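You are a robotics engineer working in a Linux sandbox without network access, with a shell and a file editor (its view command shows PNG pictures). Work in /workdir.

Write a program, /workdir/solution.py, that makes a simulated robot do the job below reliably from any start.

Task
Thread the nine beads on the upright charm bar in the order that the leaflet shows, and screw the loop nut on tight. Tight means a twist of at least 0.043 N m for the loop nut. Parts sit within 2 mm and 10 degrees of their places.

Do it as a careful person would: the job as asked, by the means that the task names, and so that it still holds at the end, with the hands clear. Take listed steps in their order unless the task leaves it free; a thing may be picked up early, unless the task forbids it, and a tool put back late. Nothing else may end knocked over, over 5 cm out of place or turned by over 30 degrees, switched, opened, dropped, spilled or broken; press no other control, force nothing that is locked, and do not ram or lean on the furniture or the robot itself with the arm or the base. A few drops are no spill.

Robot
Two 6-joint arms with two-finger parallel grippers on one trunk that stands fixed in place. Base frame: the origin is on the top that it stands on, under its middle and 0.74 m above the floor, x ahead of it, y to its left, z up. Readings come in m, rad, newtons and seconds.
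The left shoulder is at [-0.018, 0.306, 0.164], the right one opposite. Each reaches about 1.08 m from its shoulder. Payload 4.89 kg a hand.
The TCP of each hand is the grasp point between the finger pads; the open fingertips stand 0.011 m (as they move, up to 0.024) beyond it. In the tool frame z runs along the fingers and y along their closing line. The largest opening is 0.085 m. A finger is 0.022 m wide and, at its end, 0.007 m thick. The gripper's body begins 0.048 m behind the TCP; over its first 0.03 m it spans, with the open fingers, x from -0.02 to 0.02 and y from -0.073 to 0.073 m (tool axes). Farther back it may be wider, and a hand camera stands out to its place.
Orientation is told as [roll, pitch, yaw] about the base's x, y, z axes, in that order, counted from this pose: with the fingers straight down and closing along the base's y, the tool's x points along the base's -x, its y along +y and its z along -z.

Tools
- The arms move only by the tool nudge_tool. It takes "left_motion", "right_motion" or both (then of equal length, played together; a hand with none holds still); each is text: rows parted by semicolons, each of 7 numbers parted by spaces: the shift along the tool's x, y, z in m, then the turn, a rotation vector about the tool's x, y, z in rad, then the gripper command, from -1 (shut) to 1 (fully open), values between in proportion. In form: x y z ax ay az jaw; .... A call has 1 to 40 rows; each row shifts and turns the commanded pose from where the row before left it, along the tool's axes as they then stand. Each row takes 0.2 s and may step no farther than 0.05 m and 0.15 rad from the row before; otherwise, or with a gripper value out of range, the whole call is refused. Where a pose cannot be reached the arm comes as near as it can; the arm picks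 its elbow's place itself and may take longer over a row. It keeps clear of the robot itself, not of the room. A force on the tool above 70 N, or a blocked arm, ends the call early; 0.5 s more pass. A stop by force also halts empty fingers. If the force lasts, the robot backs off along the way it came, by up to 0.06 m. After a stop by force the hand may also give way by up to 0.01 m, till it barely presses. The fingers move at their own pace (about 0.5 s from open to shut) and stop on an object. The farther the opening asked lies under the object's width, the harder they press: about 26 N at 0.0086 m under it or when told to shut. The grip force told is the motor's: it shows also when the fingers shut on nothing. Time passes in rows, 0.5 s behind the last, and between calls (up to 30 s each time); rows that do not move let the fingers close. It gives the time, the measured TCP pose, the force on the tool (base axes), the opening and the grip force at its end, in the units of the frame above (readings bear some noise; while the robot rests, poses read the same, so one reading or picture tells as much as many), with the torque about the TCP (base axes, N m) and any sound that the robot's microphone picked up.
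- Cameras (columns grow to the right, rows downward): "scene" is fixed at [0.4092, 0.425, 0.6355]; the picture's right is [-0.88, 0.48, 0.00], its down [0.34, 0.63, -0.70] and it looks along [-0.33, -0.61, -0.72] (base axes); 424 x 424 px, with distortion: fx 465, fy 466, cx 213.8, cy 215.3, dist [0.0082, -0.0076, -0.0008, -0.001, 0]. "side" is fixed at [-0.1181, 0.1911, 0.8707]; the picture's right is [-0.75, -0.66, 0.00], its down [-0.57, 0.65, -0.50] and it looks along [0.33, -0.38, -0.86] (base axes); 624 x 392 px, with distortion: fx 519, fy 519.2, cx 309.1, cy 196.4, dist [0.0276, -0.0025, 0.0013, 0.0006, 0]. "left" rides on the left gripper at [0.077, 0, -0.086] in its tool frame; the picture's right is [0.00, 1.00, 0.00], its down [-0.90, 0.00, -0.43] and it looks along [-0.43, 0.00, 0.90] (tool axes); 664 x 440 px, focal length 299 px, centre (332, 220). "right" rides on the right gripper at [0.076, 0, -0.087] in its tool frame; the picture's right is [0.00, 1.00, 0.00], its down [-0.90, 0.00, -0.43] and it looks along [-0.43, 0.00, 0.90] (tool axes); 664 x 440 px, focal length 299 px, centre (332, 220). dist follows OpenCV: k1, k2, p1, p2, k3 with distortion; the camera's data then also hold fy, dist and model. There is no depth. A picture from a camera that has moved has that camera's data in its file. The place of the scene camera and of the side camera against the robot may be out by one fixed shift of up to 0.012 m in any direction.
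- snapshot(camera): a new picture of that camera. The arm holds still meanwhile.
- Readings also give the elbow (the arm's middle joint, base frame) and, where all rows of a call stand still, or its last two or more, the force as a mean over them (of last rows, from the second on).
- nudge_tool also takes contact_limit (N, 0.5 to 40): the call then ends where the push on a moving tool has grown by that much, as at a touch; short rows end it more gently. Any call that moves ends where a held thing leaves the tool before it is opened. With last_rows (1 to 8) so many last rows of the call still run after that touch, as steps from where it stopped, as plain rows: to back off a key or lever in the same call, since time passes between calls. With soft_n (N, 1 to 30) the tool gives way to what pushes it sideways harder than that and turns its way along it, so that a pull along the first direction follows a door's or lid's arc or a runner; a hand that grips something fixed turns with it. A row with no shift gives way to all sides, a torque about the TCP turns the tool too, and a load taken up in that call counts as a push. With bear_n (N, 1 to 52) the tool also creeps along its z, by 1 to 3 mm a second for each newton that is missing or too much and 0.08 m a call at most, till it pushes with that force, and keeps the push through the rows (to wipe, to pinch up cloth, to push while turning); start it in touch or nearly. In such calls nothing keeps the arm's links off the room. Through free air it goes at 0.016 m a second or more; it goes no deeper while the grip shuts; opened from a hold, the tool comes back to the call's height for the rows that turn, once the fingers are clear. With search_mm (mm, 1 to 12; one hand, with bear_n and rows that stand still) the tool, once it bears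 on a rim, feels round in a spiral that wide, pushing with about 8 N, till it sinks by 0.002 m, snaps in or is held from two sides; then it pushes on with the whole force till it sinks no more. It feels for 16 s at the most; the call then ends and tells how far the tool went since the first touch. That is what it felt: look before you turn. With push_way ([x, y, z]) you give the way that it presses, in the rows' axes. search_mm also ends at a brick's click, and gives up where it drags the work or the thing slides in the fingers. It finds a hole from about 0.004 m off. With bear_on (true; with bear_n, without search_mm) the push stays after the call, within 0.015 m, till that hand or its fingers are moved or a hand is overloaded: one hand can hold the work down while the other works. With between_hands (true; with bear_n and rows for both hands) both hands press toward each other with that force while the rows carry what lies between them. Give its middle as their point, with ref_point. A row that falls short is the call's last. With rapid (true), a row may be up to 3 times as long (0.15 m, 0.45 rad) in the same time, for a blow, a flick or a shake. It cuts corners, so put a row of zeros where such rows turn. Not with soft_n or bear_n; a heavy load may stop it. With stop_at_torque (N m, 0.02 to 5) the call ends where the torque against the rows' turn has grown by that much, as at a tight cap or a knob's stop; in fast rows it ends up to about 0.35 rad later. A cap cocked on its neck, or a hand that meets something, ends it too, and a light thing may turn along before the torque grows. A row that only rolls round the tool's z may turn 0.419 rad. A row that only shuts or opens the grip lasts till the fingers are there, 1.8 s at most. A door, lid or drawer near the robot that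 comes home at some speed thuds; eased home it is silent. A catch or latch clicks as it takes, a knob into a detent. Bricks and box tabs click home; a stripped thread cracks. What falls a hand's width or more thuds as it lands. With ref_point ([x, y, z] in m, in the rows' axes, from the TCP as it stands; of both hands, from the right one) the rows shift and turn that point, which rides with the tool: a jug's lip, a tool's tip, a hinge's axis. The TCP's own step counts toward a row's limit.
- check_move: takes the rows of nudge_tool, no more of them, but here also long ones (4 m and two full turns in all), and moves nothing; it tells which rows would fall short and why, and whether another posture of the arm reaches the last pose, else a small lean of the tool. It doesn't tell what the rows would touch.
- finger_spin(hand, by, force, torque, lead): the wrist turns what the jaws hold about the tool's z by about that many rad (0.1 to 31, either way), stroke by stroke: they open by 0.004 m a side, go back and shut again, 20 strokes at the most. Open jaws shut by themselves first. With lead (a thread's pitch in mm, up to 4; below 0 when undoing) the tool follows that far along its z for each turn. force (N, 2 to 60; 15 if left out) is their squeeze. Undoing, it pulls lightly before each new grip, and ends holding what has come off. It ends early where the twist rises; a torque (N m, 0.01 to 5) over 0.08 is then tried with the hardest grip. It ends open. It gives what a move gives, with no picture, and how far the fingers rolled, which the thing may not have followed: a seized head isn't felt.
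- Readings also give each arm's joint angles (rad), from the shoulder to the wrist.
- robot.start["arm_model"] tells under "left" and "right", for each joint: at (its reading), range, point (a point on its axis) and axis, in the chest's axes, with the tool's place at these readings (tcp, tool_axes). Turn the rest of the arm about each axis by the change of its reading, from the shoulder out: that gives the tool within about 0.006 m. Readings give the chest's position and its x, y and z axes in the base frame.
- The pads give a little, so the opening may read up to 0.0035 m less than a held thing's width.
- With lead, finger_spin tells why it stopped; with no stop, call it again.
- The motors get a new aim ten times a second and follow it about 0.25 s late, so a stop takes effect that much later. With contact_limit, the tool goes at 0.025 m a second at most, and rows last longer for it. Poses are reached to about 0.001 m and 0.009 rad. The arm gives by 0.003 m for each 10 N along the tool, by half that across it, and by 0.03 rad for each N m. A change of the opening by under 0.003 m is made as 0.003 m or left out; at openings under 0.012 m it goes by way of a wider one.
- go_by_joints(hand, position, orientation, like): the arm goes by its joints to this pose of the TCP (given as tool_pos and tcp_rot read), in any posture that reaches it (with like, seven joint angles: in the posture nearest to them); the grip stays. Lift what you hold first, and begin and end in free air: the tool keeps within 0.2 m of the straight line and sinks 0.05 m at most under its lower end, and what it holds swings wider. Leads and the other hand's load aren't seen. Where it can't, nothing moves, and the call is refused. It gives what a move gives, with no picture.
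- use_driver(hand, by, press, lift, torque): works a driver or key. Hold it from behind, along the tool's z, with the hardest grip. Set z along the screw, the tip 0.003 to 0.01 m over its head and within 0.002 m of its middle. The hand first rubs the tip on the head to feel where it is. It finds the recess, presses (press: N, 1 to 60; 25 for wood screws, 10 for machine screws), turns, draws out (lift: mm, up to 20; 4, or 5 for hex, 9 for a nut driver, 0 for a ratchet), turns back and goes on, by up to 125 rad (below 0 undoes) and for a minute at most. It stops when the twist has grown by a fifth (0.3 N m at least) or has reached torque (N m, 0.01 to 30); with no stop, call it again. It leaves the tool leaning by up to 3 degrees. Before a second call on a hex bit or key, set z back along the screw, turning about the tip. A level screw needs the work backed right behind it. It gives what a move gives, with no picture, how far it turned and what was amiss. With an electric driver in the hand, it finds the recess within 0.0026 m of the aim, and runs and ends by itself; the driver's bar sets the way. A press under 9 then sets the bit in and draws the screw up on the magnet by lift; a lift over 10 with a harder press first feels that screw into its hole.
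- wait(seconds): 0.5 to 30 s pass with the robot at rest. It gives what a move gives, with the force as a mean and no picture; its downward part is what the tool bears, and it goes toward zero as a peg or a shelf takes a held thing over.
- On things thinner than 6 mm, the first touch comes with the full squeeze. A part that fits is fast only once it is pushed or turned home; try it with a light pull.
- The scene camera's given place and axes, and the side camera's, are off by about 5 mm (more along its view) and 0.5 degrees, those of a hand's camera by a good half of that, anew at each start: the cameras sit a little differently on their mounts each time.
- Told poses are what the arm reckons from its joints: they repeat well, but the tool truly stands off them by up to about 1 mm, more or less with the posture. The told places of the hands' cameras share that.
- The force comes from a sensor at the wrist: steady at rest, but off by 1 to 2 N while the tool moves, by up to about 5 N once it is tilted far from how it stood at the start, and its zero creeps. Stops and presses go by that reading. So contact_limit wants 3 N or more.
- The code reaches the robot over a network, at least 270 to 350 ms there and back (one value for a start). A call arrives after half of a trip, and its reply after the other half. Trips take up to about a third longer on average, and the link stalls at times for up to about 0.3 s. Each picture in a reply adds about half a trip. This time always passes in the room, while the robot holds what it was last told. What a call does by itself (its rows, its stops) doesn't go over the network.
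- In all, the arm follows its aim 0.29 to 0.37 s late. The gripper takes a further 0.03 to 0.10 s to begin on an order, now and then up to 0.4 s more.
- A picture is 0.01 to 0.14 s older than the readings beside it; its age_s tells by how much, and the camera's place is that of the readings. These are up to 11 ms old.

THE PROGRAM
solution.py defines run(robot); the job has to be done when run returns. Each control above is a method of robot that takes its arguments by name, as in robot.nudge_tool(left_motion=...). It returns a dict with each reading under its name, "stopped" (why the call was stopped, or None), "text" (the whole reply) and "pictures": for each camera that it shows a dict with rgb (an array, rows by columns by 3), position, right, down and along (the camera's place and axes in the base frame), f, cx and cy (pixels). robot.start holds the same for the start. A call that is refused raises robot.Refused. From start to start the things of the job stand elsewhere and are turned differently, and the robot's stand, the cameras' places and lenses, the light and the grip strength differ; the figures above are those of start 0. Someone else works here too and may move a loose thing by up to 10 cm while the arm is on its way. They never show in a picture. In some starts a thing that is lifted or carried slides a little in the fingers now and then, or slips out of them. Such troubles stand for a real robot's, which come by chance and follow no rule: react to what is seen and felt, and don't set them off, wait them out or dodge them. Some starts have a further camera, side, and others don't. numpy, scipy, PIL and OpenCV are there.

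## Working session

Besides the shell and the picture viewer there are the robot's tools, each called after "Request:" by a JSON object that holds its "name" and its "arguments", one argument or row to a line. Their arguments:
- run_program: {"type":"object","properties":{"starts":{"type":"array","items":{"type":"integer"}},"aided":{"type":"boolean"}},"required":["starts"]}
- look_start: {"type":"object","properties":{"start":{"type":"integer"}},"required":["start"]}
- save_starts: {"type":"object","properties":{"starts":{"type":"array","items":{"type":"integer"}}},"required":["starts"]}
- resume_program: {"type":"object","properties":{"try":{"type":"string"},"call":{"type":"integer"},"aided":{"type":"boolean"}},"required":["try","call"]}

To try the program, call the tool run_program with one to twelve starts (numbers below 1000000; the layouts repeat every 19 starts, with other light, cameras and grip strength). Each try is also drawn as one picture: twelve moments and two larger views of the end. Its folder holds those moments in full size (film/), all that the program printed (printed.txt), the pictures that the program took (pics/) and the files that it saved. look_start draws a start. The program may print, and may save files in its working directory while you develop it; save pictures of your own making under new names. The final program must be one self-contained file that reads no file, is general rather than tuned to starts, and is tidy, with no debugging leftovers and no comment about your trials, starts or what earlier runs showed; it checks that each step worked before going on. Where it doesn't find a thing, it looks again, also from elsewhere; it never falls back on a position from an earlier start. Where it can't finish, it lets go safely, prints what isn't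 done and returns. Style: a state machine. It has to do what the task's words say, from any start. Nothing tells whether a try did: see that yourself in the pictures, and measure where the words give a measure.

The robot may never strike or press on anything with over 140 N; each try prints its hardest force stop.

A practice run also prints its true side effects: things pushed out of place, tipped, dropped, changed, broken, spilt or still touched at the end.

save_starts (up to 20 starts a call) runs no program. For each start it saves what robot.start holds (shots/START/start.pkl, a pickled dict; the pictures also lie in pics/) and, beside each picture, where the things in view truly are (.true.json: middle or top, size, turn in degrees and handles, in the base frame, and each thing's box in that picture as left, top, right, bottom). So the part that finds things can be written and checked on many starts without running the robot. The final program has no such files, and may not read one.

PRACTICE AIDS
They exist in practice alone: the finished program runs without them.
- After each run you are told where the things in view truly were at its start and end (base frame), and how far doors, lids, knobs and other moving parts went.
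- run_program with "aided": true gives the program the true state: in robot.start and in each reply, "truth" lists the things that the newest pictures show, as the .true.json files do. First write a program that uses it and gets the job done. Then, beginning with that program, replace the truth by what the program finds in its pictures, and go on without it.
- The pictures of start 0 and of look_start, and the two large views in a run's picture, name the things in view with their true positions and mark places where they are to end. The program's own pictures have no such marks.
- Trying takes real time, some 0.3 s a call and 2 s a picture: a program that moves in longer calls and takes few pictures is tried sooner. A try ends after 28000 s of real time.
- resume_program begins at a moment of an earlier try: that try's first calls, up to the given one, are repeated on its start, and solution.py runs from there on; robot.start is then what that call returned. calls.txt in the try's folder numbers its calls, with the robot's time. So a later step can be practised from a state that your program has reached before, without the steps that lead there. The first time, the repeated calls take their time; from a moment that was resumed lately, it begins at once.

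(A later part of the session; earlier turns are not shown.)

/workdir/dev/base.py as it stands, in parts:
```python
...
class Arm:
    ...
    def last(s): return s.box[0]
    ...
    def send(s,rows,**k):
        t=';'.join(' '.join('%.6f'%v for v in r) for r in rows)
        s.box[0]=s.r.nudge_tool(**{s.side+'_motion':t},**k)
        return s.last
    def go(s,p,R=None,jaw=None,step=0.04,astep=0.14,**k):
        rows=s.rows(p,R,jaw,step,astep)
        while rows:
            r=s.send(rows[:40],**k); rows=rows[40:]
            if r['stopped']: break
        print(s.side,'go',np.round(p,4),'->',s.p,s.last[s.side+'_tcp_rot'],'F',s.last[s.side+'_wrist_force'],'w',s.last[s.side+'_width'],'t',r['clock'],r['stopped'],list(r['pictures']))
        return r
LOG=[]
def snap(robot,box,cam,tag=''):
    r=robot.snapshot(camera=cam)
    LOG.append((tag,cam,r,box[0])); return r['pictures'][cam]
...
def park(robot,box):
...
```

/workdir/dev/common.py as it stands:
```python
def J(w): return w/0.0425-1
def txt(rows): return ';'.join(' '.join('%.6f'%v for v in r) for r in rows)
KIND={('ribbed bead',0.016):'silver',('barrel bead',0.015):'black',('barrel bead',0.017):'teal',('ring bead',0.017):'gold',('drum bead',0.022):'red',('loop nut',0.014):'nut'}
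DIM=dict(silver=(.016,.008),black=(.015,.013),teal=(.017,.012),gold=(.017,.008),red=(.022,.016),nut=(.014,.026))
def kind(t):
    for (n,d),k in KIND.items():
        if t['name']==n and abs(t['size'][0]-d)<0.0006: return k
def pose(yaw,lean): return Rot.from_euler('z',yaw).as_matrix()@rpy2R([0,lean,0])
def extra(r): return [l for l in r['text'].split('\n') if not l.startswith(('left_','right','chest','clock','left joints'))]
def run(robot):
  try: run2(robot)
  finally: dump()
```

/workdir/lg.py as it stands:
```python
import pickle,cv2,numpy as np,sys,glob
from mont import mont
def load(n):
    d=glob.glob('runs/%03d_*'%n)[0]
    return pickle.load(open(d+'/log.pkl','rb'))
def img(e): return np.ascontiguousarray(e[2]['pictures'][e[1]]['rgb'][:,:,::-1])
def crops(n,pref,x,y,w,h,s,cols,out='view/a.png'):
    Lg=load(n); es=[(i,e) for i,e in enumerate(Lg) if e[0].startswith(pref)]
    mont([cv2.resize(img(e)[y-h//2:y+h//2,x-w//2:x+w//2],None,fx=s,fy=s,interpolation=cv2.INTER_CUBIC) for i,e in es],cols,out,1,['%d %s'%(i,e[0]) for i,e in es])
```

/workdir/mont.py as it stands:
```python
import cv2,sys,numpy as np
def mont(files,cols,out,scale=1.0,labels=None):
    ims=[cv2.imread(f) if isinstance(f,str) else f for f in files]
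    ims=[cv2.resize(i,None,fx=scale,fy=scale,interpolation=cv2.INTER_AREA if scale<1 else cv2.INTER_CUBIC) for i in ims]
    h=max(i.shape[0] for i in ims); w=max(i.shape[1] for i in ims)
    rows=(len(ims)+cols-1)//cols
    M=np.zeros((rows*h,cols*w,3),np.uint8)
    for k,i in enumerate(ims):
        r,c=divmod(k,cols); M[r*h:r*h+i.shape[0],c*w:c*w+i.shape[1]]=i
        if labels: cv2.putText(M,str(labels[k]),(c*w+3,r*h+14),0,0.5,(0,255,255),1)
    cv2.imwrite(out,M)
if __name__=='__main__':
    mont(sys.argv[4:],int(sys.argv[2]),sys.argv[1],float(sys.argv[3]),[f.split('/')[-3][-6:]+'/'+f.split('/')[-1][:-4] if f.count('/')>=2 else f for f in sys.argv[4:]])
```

```bash
cd /workdir; cat > fing.py <<'E'
from lg import *
from scipy.spatial.transform import Rotation as Rot
def he(d,side):
    p=d['pictures'][side]; Rt=Rot.from_euler('xyz',d[side+'_tcp_rot']).as_matrix()@np.diag([-1.,1,-1]); pt=np.array(d[side+'_tool_pos'])
    return Rt.T@(p['position']-pt), Rt.T@np.array([p['right'],p['down'],p['along']]).T
if __name__=='__main__':
  ims=[]
  for s in range(19):
    if s==7: continue
    d=pickle.load(open(f'shots/{s}/start.pkl','rb')); p=d['pictures']['left']
    t,R=he(d,'left'); print(s,t.round(4),R[:,2].round(4),R[:,0].round(4),p['f'],p['cx'],p['cy'],p['rgb'].shape,d['left_width'],'dist' in p)
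    if s in (0,1,2,3,9,12):
        S=5; x0,y0=130,240
        im=cv2.resize((255*(p['rgb'][y0:y0+180,x0:x0+130,::-1]/255.)**0.6).astype(np.uint8),None,fx=S,fy=S,interpolation=cv2.INTER_CUBIC)
        w=d['left_width']/2
        def pr(q): c=R.T@(np.array(q)-t); return tuple(((c[:2]/c[2]*p['f']+[p['cx']-x0,p['cy']-y0])*S).astype(int))
        Q=[(0.011,-w,0.011),(-0.011,-w,0.011),(-0.011,-w,-0.0265),(0.011,-w,-0.0265),(0.011,-w,0.011),(0.011,-w-0.007,0.011),(0.011,-w-0.007,-0.0265),(0.011,-w,-0.0265)]
        for a,b in zip(Q,Q[1:]): cv2.line(im,pr(a),pr(b),(0,255,0),1)
        ims.append(im)
  mont(ims,3,'view/a.png')
E
python3 fing.py
```

```text
0 [ 0.076   0.0003 -0.0864] [-4.295e-01  9.000e-04  9.030e-01] [ 9.e-04  1.e+00 -6.e-04] 298.9 332.0 220.0 (440, 664, 3) 0.0852 False
1 [ 0.077  -0.0002 -0.0869] [-4.322e-01 -9.000e-04  9.018e-01] [4.0e-04 1.0e+00 1.1e-03] 298.9 332.0 220.0 (440, 664, 3) 0.0851 False
2 [ 0.0756  0.0005 -0.0868] [-4.308e-01 -1.000e-04  9.024e-01] [-1.e-04  1.e+00  1.e-04] 298.9 332.0 220.0 (440, 664, 3) 0.0852 False
3 [ 0.0759 -0.0002 -0.0865] [-0.43    0.0019  0.9029] [ 0.001   1.     -0.0016] 298.9 332.0 220.0 (440, 664, 3) 0.0853 False
4 [ 0.0758 -0.0001 -0.0868] [-4.266e-01 -9.000e-04  9.045e-01] [-1.1e-03  1.0e+00  5.0e-04] 298.9 332.0 220.0 (440, 664, 3) 0.0853 False
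5 [ 0.0761  0.0009 -0.0867] [-0.4307 -0.0021  0.9025] [-0.0022  1.      0.0013] 298.9 332.0 220.0 (440, 664, 3) 0.0851 False
6 [ 0.0762 -0.0004 -0.0867] [-4.310e-01 -9.000e-04  9.024e-01] [-1.1e-03  1.0e+00  5.0e-04] 298.9 332.0 220.0 (440, 664, 3) 0.0851 False
8 [ 0.0763  0.0006 -0.0866] [-4.299e-01  6.000e-04  9.029e-01] [-4.e-04  1.e+00 -9.e-04] 298.9 332.0 220.0 (440, 664, 3) 0.0852 False
9 [ 0.0763  0.0008 -0.0867] [-0.4297 -0.0013  0.9029] [-8.0e-04  1.0e+00  1.1e-03] 298.9 332.0 220.0 (440, 664, 3) 0.0851 False
10 [ 0.076  -0.0004 -0.0865] [-0.431  -0.0013  0.9023] [-2.e-03  1.e+00  5.e-04] 298.9 332.0 220.0 (440, 664, 3) 0.0853 False
11 [ 0.0764  0.0013 -0.0866] [-4.301e-01 -4.000e-04  9.028e-01] [2.e-04 1.e+00 5.e-04] 298.9 332.0 220.0 (440, 664, 3) 0.0851 False
12 [ 0.0765 -0.001  -0.0867] [-4.305e-01  4.000e-04  9.026e-01] [-0.002   1.     -0.0015] 298.9 332.0 220.0 (440, 664, 3) 0.0853 False
13 [ 0.0762  0.0008 -0.0865] [-4.296e-01 -9.000e-04  9.030e-01] [-1.7e-03  1.0e+00  2.0e-04] 298.9 332.0 220.0 (440, 664, 3) 0.0853 False
14 [ 0.077   0.     -0.0867] [-0.43   -0.0017  0.9029] [-0.0014  1.      0.0013] 298.9 332.0 220.0 (440, 664, 3) 0.0851 False
15 [ 0.076  -0.0004 -0.0868] [-4.302e-01 -7.000e-04  9.027e-01] [-3.e-04  1.e+00  7.e-04] 298.9 332.0 220.0 (440, 664, 3) 0.0851 False
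16 [ 0.0765 -0.0004 -0.0867] [-4.321e-01  2.000e-04  9.018e-01] [1.1e-03 1.0e+00 3.0e-04] 298.9 332.0 220.0 (440, 664, 3) 0.0851 False
17 [ 0.0761  0.0003 -0.0865] [-0.4306 -0.0011  0.9025] [-2.e-03  1.e+00  2.e-04] 298.9 332.0 220.0 (440, 664, 3) 0.0853 False
18 [ 0.0754 -0.0003 -0.0865] [-4.294e-01 -7.000e-04  9.031e-01] [0.e+00 1.e+00 8.e-04] 298.9 332.0 220.0 (440, 664, 3) 0.0853 False
```

View /workdir/view/a.png

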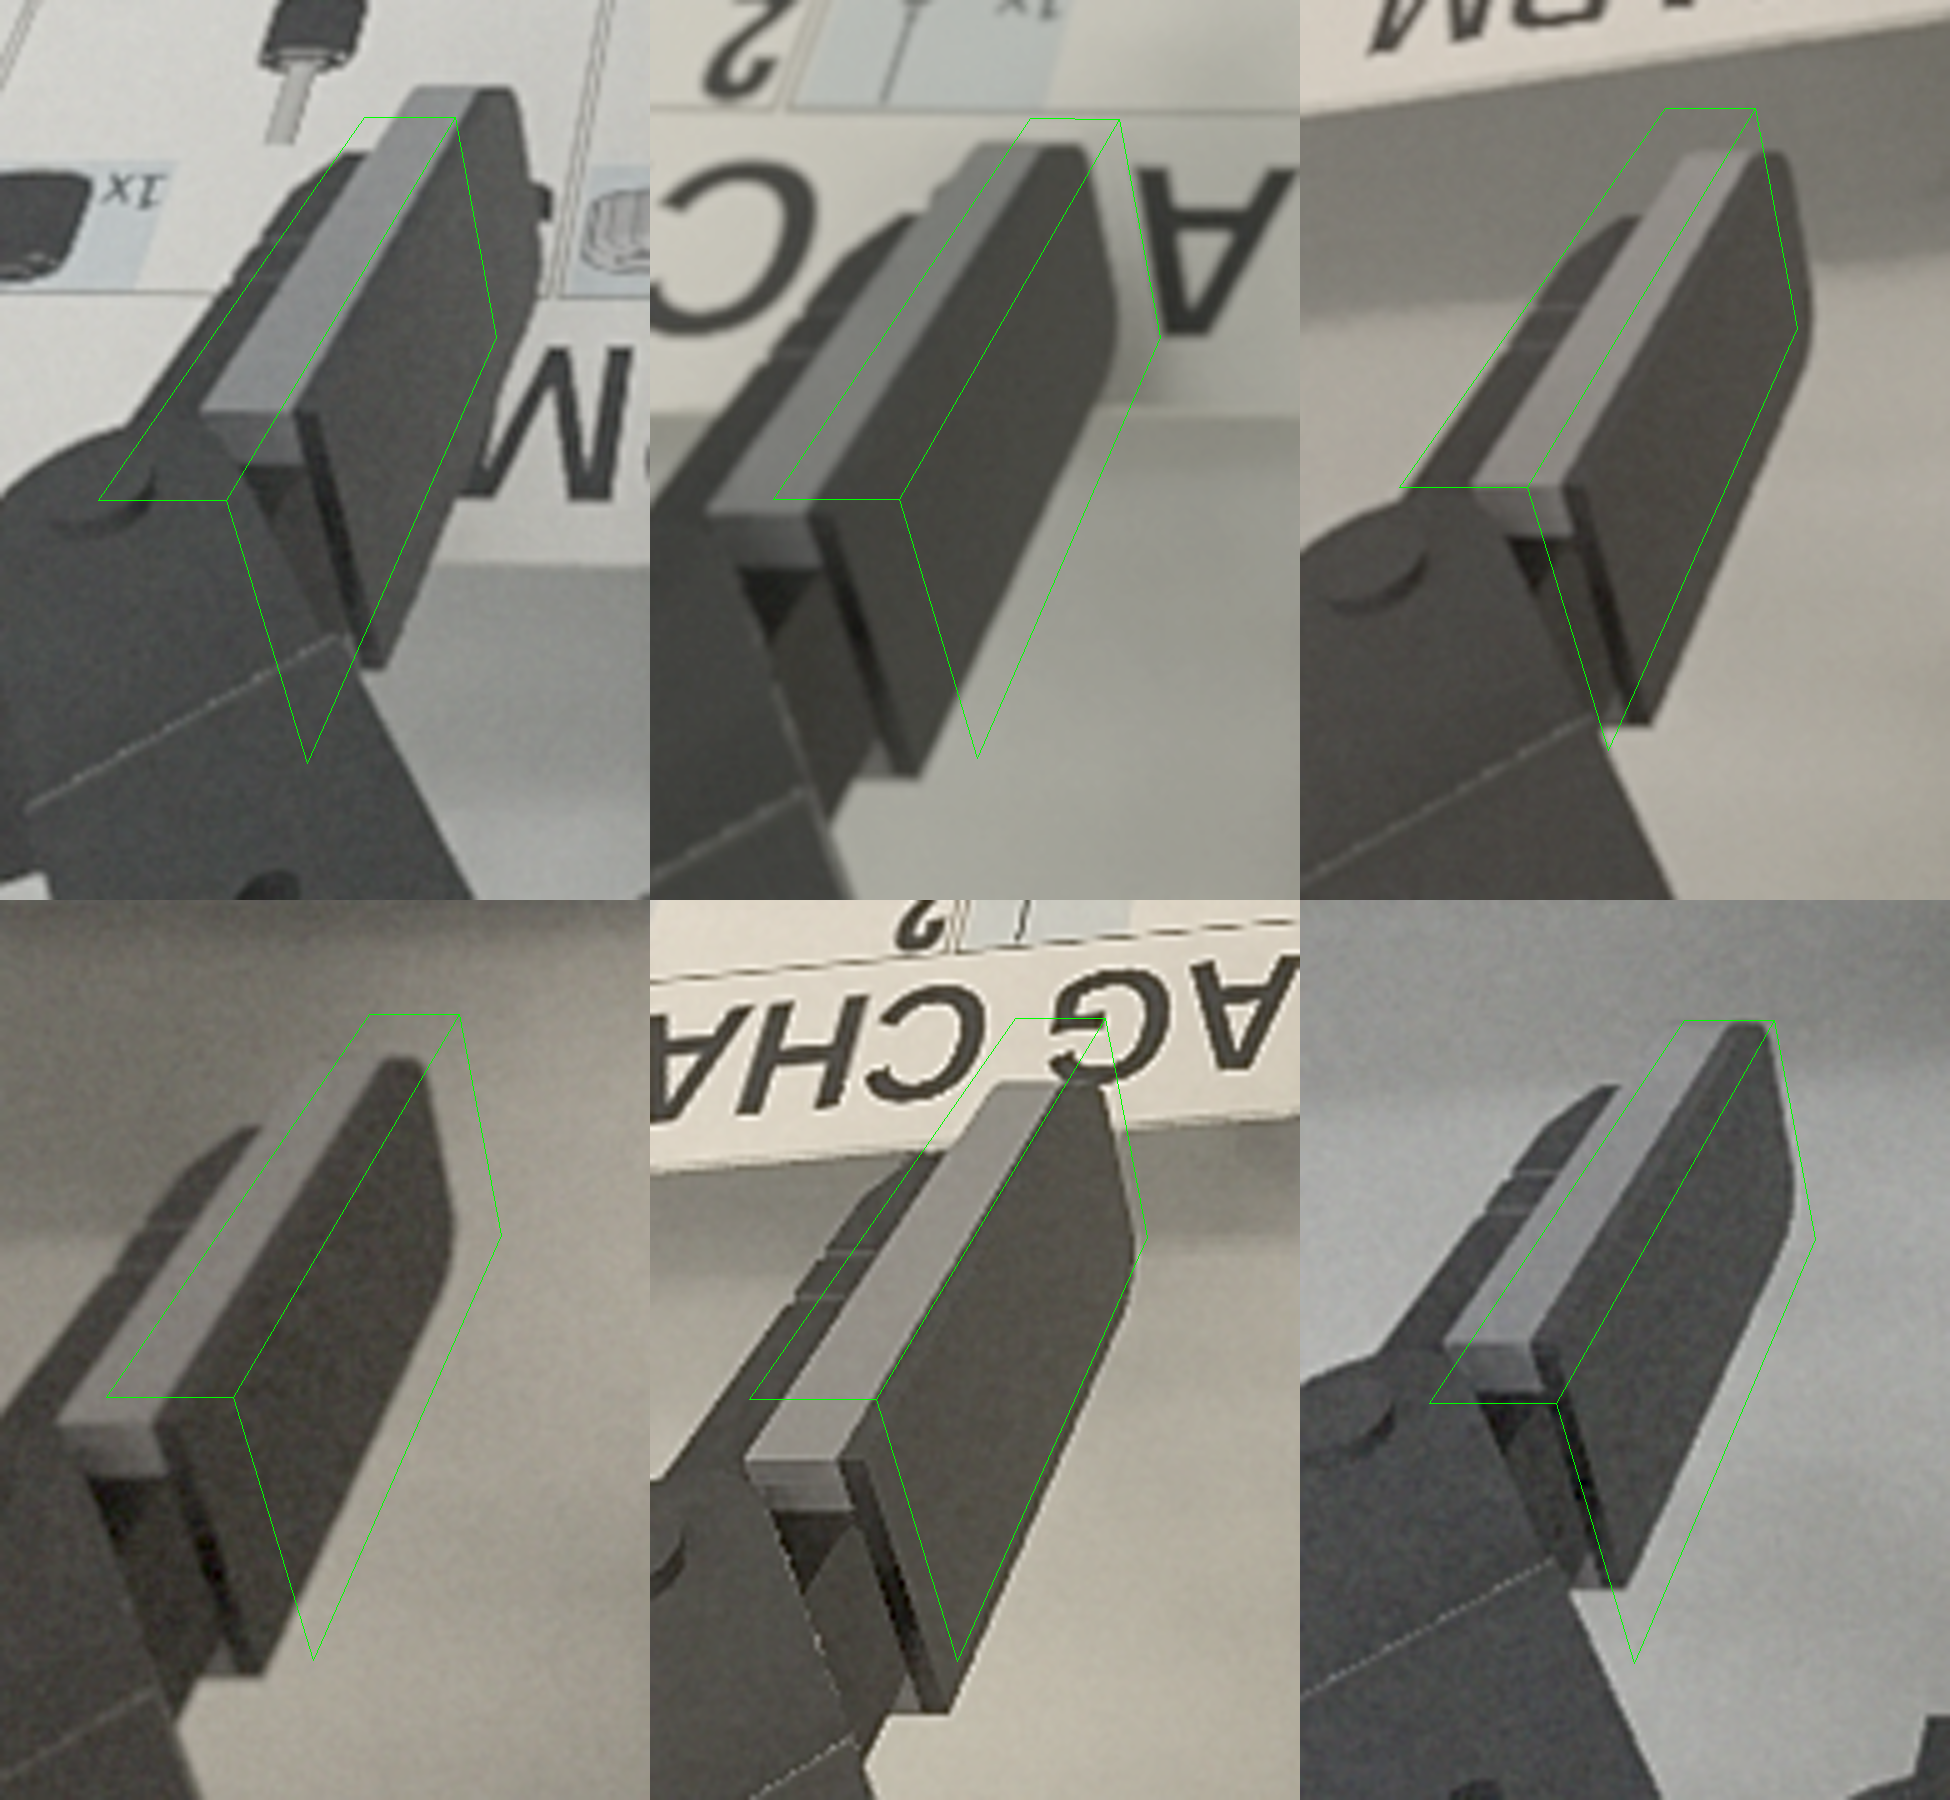

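```bash
cd /workdir; cat > dev/e7.py <<'E'
def run2(robot):
    box=[robot.start]; L=Arm(robot,'left',box); R=Arm(robot,'right',box)
    park(robot,box)
    V=pose(0,0)
    def look(tag):
        snap(robot,box,'left',tag); return LOG[-1][2].get('truth')
    def over():
        L.go([*L.p[:2],max(L.p[2],0.23)])
        L.go([0.27,-0.07,0.30],pose(0,0.3)); return look('over')
    def path(*ws,**k):
        rows=[];p=L.p;Q=L.R
        for q,Q2 in ws:
            rows+=L.rows(q,Q2,p0=p,Rs=Q); p=np.array(q);Q=Q2
        r=L.send(rows[:40],**k)
        if rows[40:] and not r['stopped']: r=L.send(rows[40:],**k)
        if extra(r): print('path',L.p,extra(r))
    L.go([0.27,-0.07,0.38],pose(0,0.3));T0=over()
    bar=[t for t in T0 if t['name']=='charm bar'][0]; tip=np.array(bar['centre'][:2]); print(bar)
    L.go([tip[0],-0.1,0.35],pose(0,-0.3)); look('leaflet')
    L.go([*tip,0.22],V); look('cal')
    for y in (1.2,-1.2):
        L.go([*tip,0.21],pose(y,0)); look('cal')
    stack=0.071; order=['silver','black','gold','teal','red','teal','gold','black','silver','nut']
    things=[t for t in T0 if kind(t)]
    L.jaw=J(0.036); off_t=np.zeros(2)
    for k in order:
      for attempt in range(3):
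        c=[t for t in things if kind(t)==k and t['centre'][2]<0.03]
        if not c or attempt: 
            things=[t for t in over() if kind(t)]; c=[t for t in things if kind(t)==k and t['centre'][2]<0.03]
        if not c: print('NONE',k); return
        things.remove(c[0])
        b=c[0]['centre']; print('=====',k,b,c[0]['tilt'],c[0]['yaw'],L.last['clock'])
        if c[0]['tilt']>20 and c[0]['tilt']<160: 
            path(([*L.p[:2],0.23],V),([b[0],b[1],0.23],V),([b[0],b[1],0.08],V)); look('lying'); return
        found=None
        for lean in (0,-0.15,0.15,-0.3,0.3):
            for yaw in (0,0.6,-0.6,1.2,-1.2,-1.8,-2.4):
                Q=pose(yaw,lean); cam=np.array([b[0],b[1],0.03])+Q@[0.077,0,-0.086]
                if np.linalg.norm(cam[:2]-tip)<0.06: continue
                rows=L.rows([b[0],b[1],0.23],Q,step=1,astep=1)+L.rows([b[0],b[1],0.02],Q,p0=np.array([b[0],b[1],0.23]),Rs=Q,step=0.07)
                r=robot.check_move(left_motion=txt(rows))
                if 'short' not in r['text']: found=(yaw,lean); break
            if found: break
        print('grasp',found)
        if not found: return
        Q=pose(*found); off=-Q[:,2]*0.02; L.jaw=J(0.036)
        path(([*L.p[:2],0.225],L.R),(np.array([b[0],b[1],0.205])+off,Q),(np.array([b[0],b[1],0.05])+off,Q)); T=look('pre '+k)
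        c=[t for t in T if kind(t)==k and t['centre'][2]<0.03]
        c.sort(key=lambda t:np.linalg.norm(np.array(t['centre'])-b))
        if not c or np.linalg.norm(np.array(c[0]['centre'])-b)>0.002: print('MOVED',b,c); continue
        byaw=c[0]['yaw']
        L.go(np.array([b[0],b[1],0.013])+off,Q)
        L.go(np.array([b[0],b[1],-0.002])+off,Q,contact_limit=3,step=0.002)
        zf=L.p[2]
        L.go(L.p+[0,0,0.002],Q); look('at '+k)
        L.go(L.p,Q,jaw=J(DIM[k][0]-0.01))
        print('HELD',L.last['left_width'],L.last['left_grasp_force'],[(t['centre']-L.p).round(4).tolist() for t in L.last['truth'] if kind(t)==k])
        if L.last['left_width']<DIM[k][0]-0.005: print('MISSED'); continue
        dz=L.p[2]-0.004-b[2]+DIM[k][1]/2+0.004
        yaw=0
        if k=='nut': yaw=(found[0]+np.radians(bar['yaw']-byaw)+np.pi/2)%np.pi-np.pi/2
        Q2=pose(yaw,found[1]); off=-Q2[:,2]*0.02
        path(([*L.p[:2],0.225],Q),([tip[0]+off[0],tip[1]+off[1],0.2+dz],Q2)); Q=Q2; T=look('above '+k)
        print('INHAND',L.last['left_width'],L.last['left_grasp_force'],[((t['centre']-L.p).round(4).tolist(),t['tilt'],t['yaw']) for t in T if kind(t)==k],[(t['centre'],t['tilt']) for t in T if t['name']=='charm bar'])
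        if L.last['left_width']<DIM[k][0]-0.005: print('LOST'); continue
        tip=np.array([t for t in T if t['name']=='charm bar'][0]['centre'][:2])
        ok=False
        for d in [off_t,(0,0),(0,-2),(0,2),(2,0),(-2,0),(0,-3.5),(0,3.5),(2,2),(2,-2),(-2,2),(-2,-2)]:
            q=tip+np.array(d)*1e-3+off[:2]
            L.go([*q,0.18+dz],Q)
            r=L.go([*q,0.168+dz],Q,contact_limit=3,step=0.002)
            print('TRY',d,L.p[2]-dz,r['stopped'] is not None)
            if k=='nut':
                L.go(L.p+[0,0,0.005],Q,step=0.002)
                z=[t['foot_top_z'] for t in L.last['truth'] if t['name']=='charm bar']; print('bar z',z)
                if z[0][0]>0.014: L.go(L.p-[0,0,0.008],Q,contact_limit=3,step=0.002); ok=True; break
            elif not r['stopped'] or L.p[2]<0.173+dz: ok=True; break
        if not ok: print('NOT IN'); return
        off_t=d
        if k!='nut':
            L.go([*q,max(0.134,stack+dz-0.004)],Q,contact_limit=4,step=0.005); print('bottom at',L.p[2]-dz,'expected',stack)
            L.go(L.p+[0,0,0.0005],Q,jaw=J(0.036))
            stack+=DIM[k][1]
            L.go([*L.p[:2],0.215],Q); T=look('after '+k)
        else:
            for i in range(3):
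                r=robot.finger_spin(hand='left',by=31,force=20,torque=0.06,lead=0.7); box[0]=r
                print('SPIN',L.p,r['left_tcp_rot'],r['left_wrist_force'],r['left_wrist_torque'],r['left_width'],r['clock'],extra(r))
                if r['stopped']: break
            L.jaw=J(0.036); L.go([*L.p[:2],0.235]); T=look('end');print([t for t in T if kind(t)=='nut' or t['name']=='charm bar'])
        break
E
sed -i 's/^        print(s.side,.go.*$/        if r["stopped"] and "as much as was asked" not in r["stopped"] or "out of reach" in r["text"]: print("GO",np.round(p,4),s.p,extra(r))/' dev/base.py
cat dev/base.py dev/common.py dev/e7.py > solution.py
```

```text
(no output)
```

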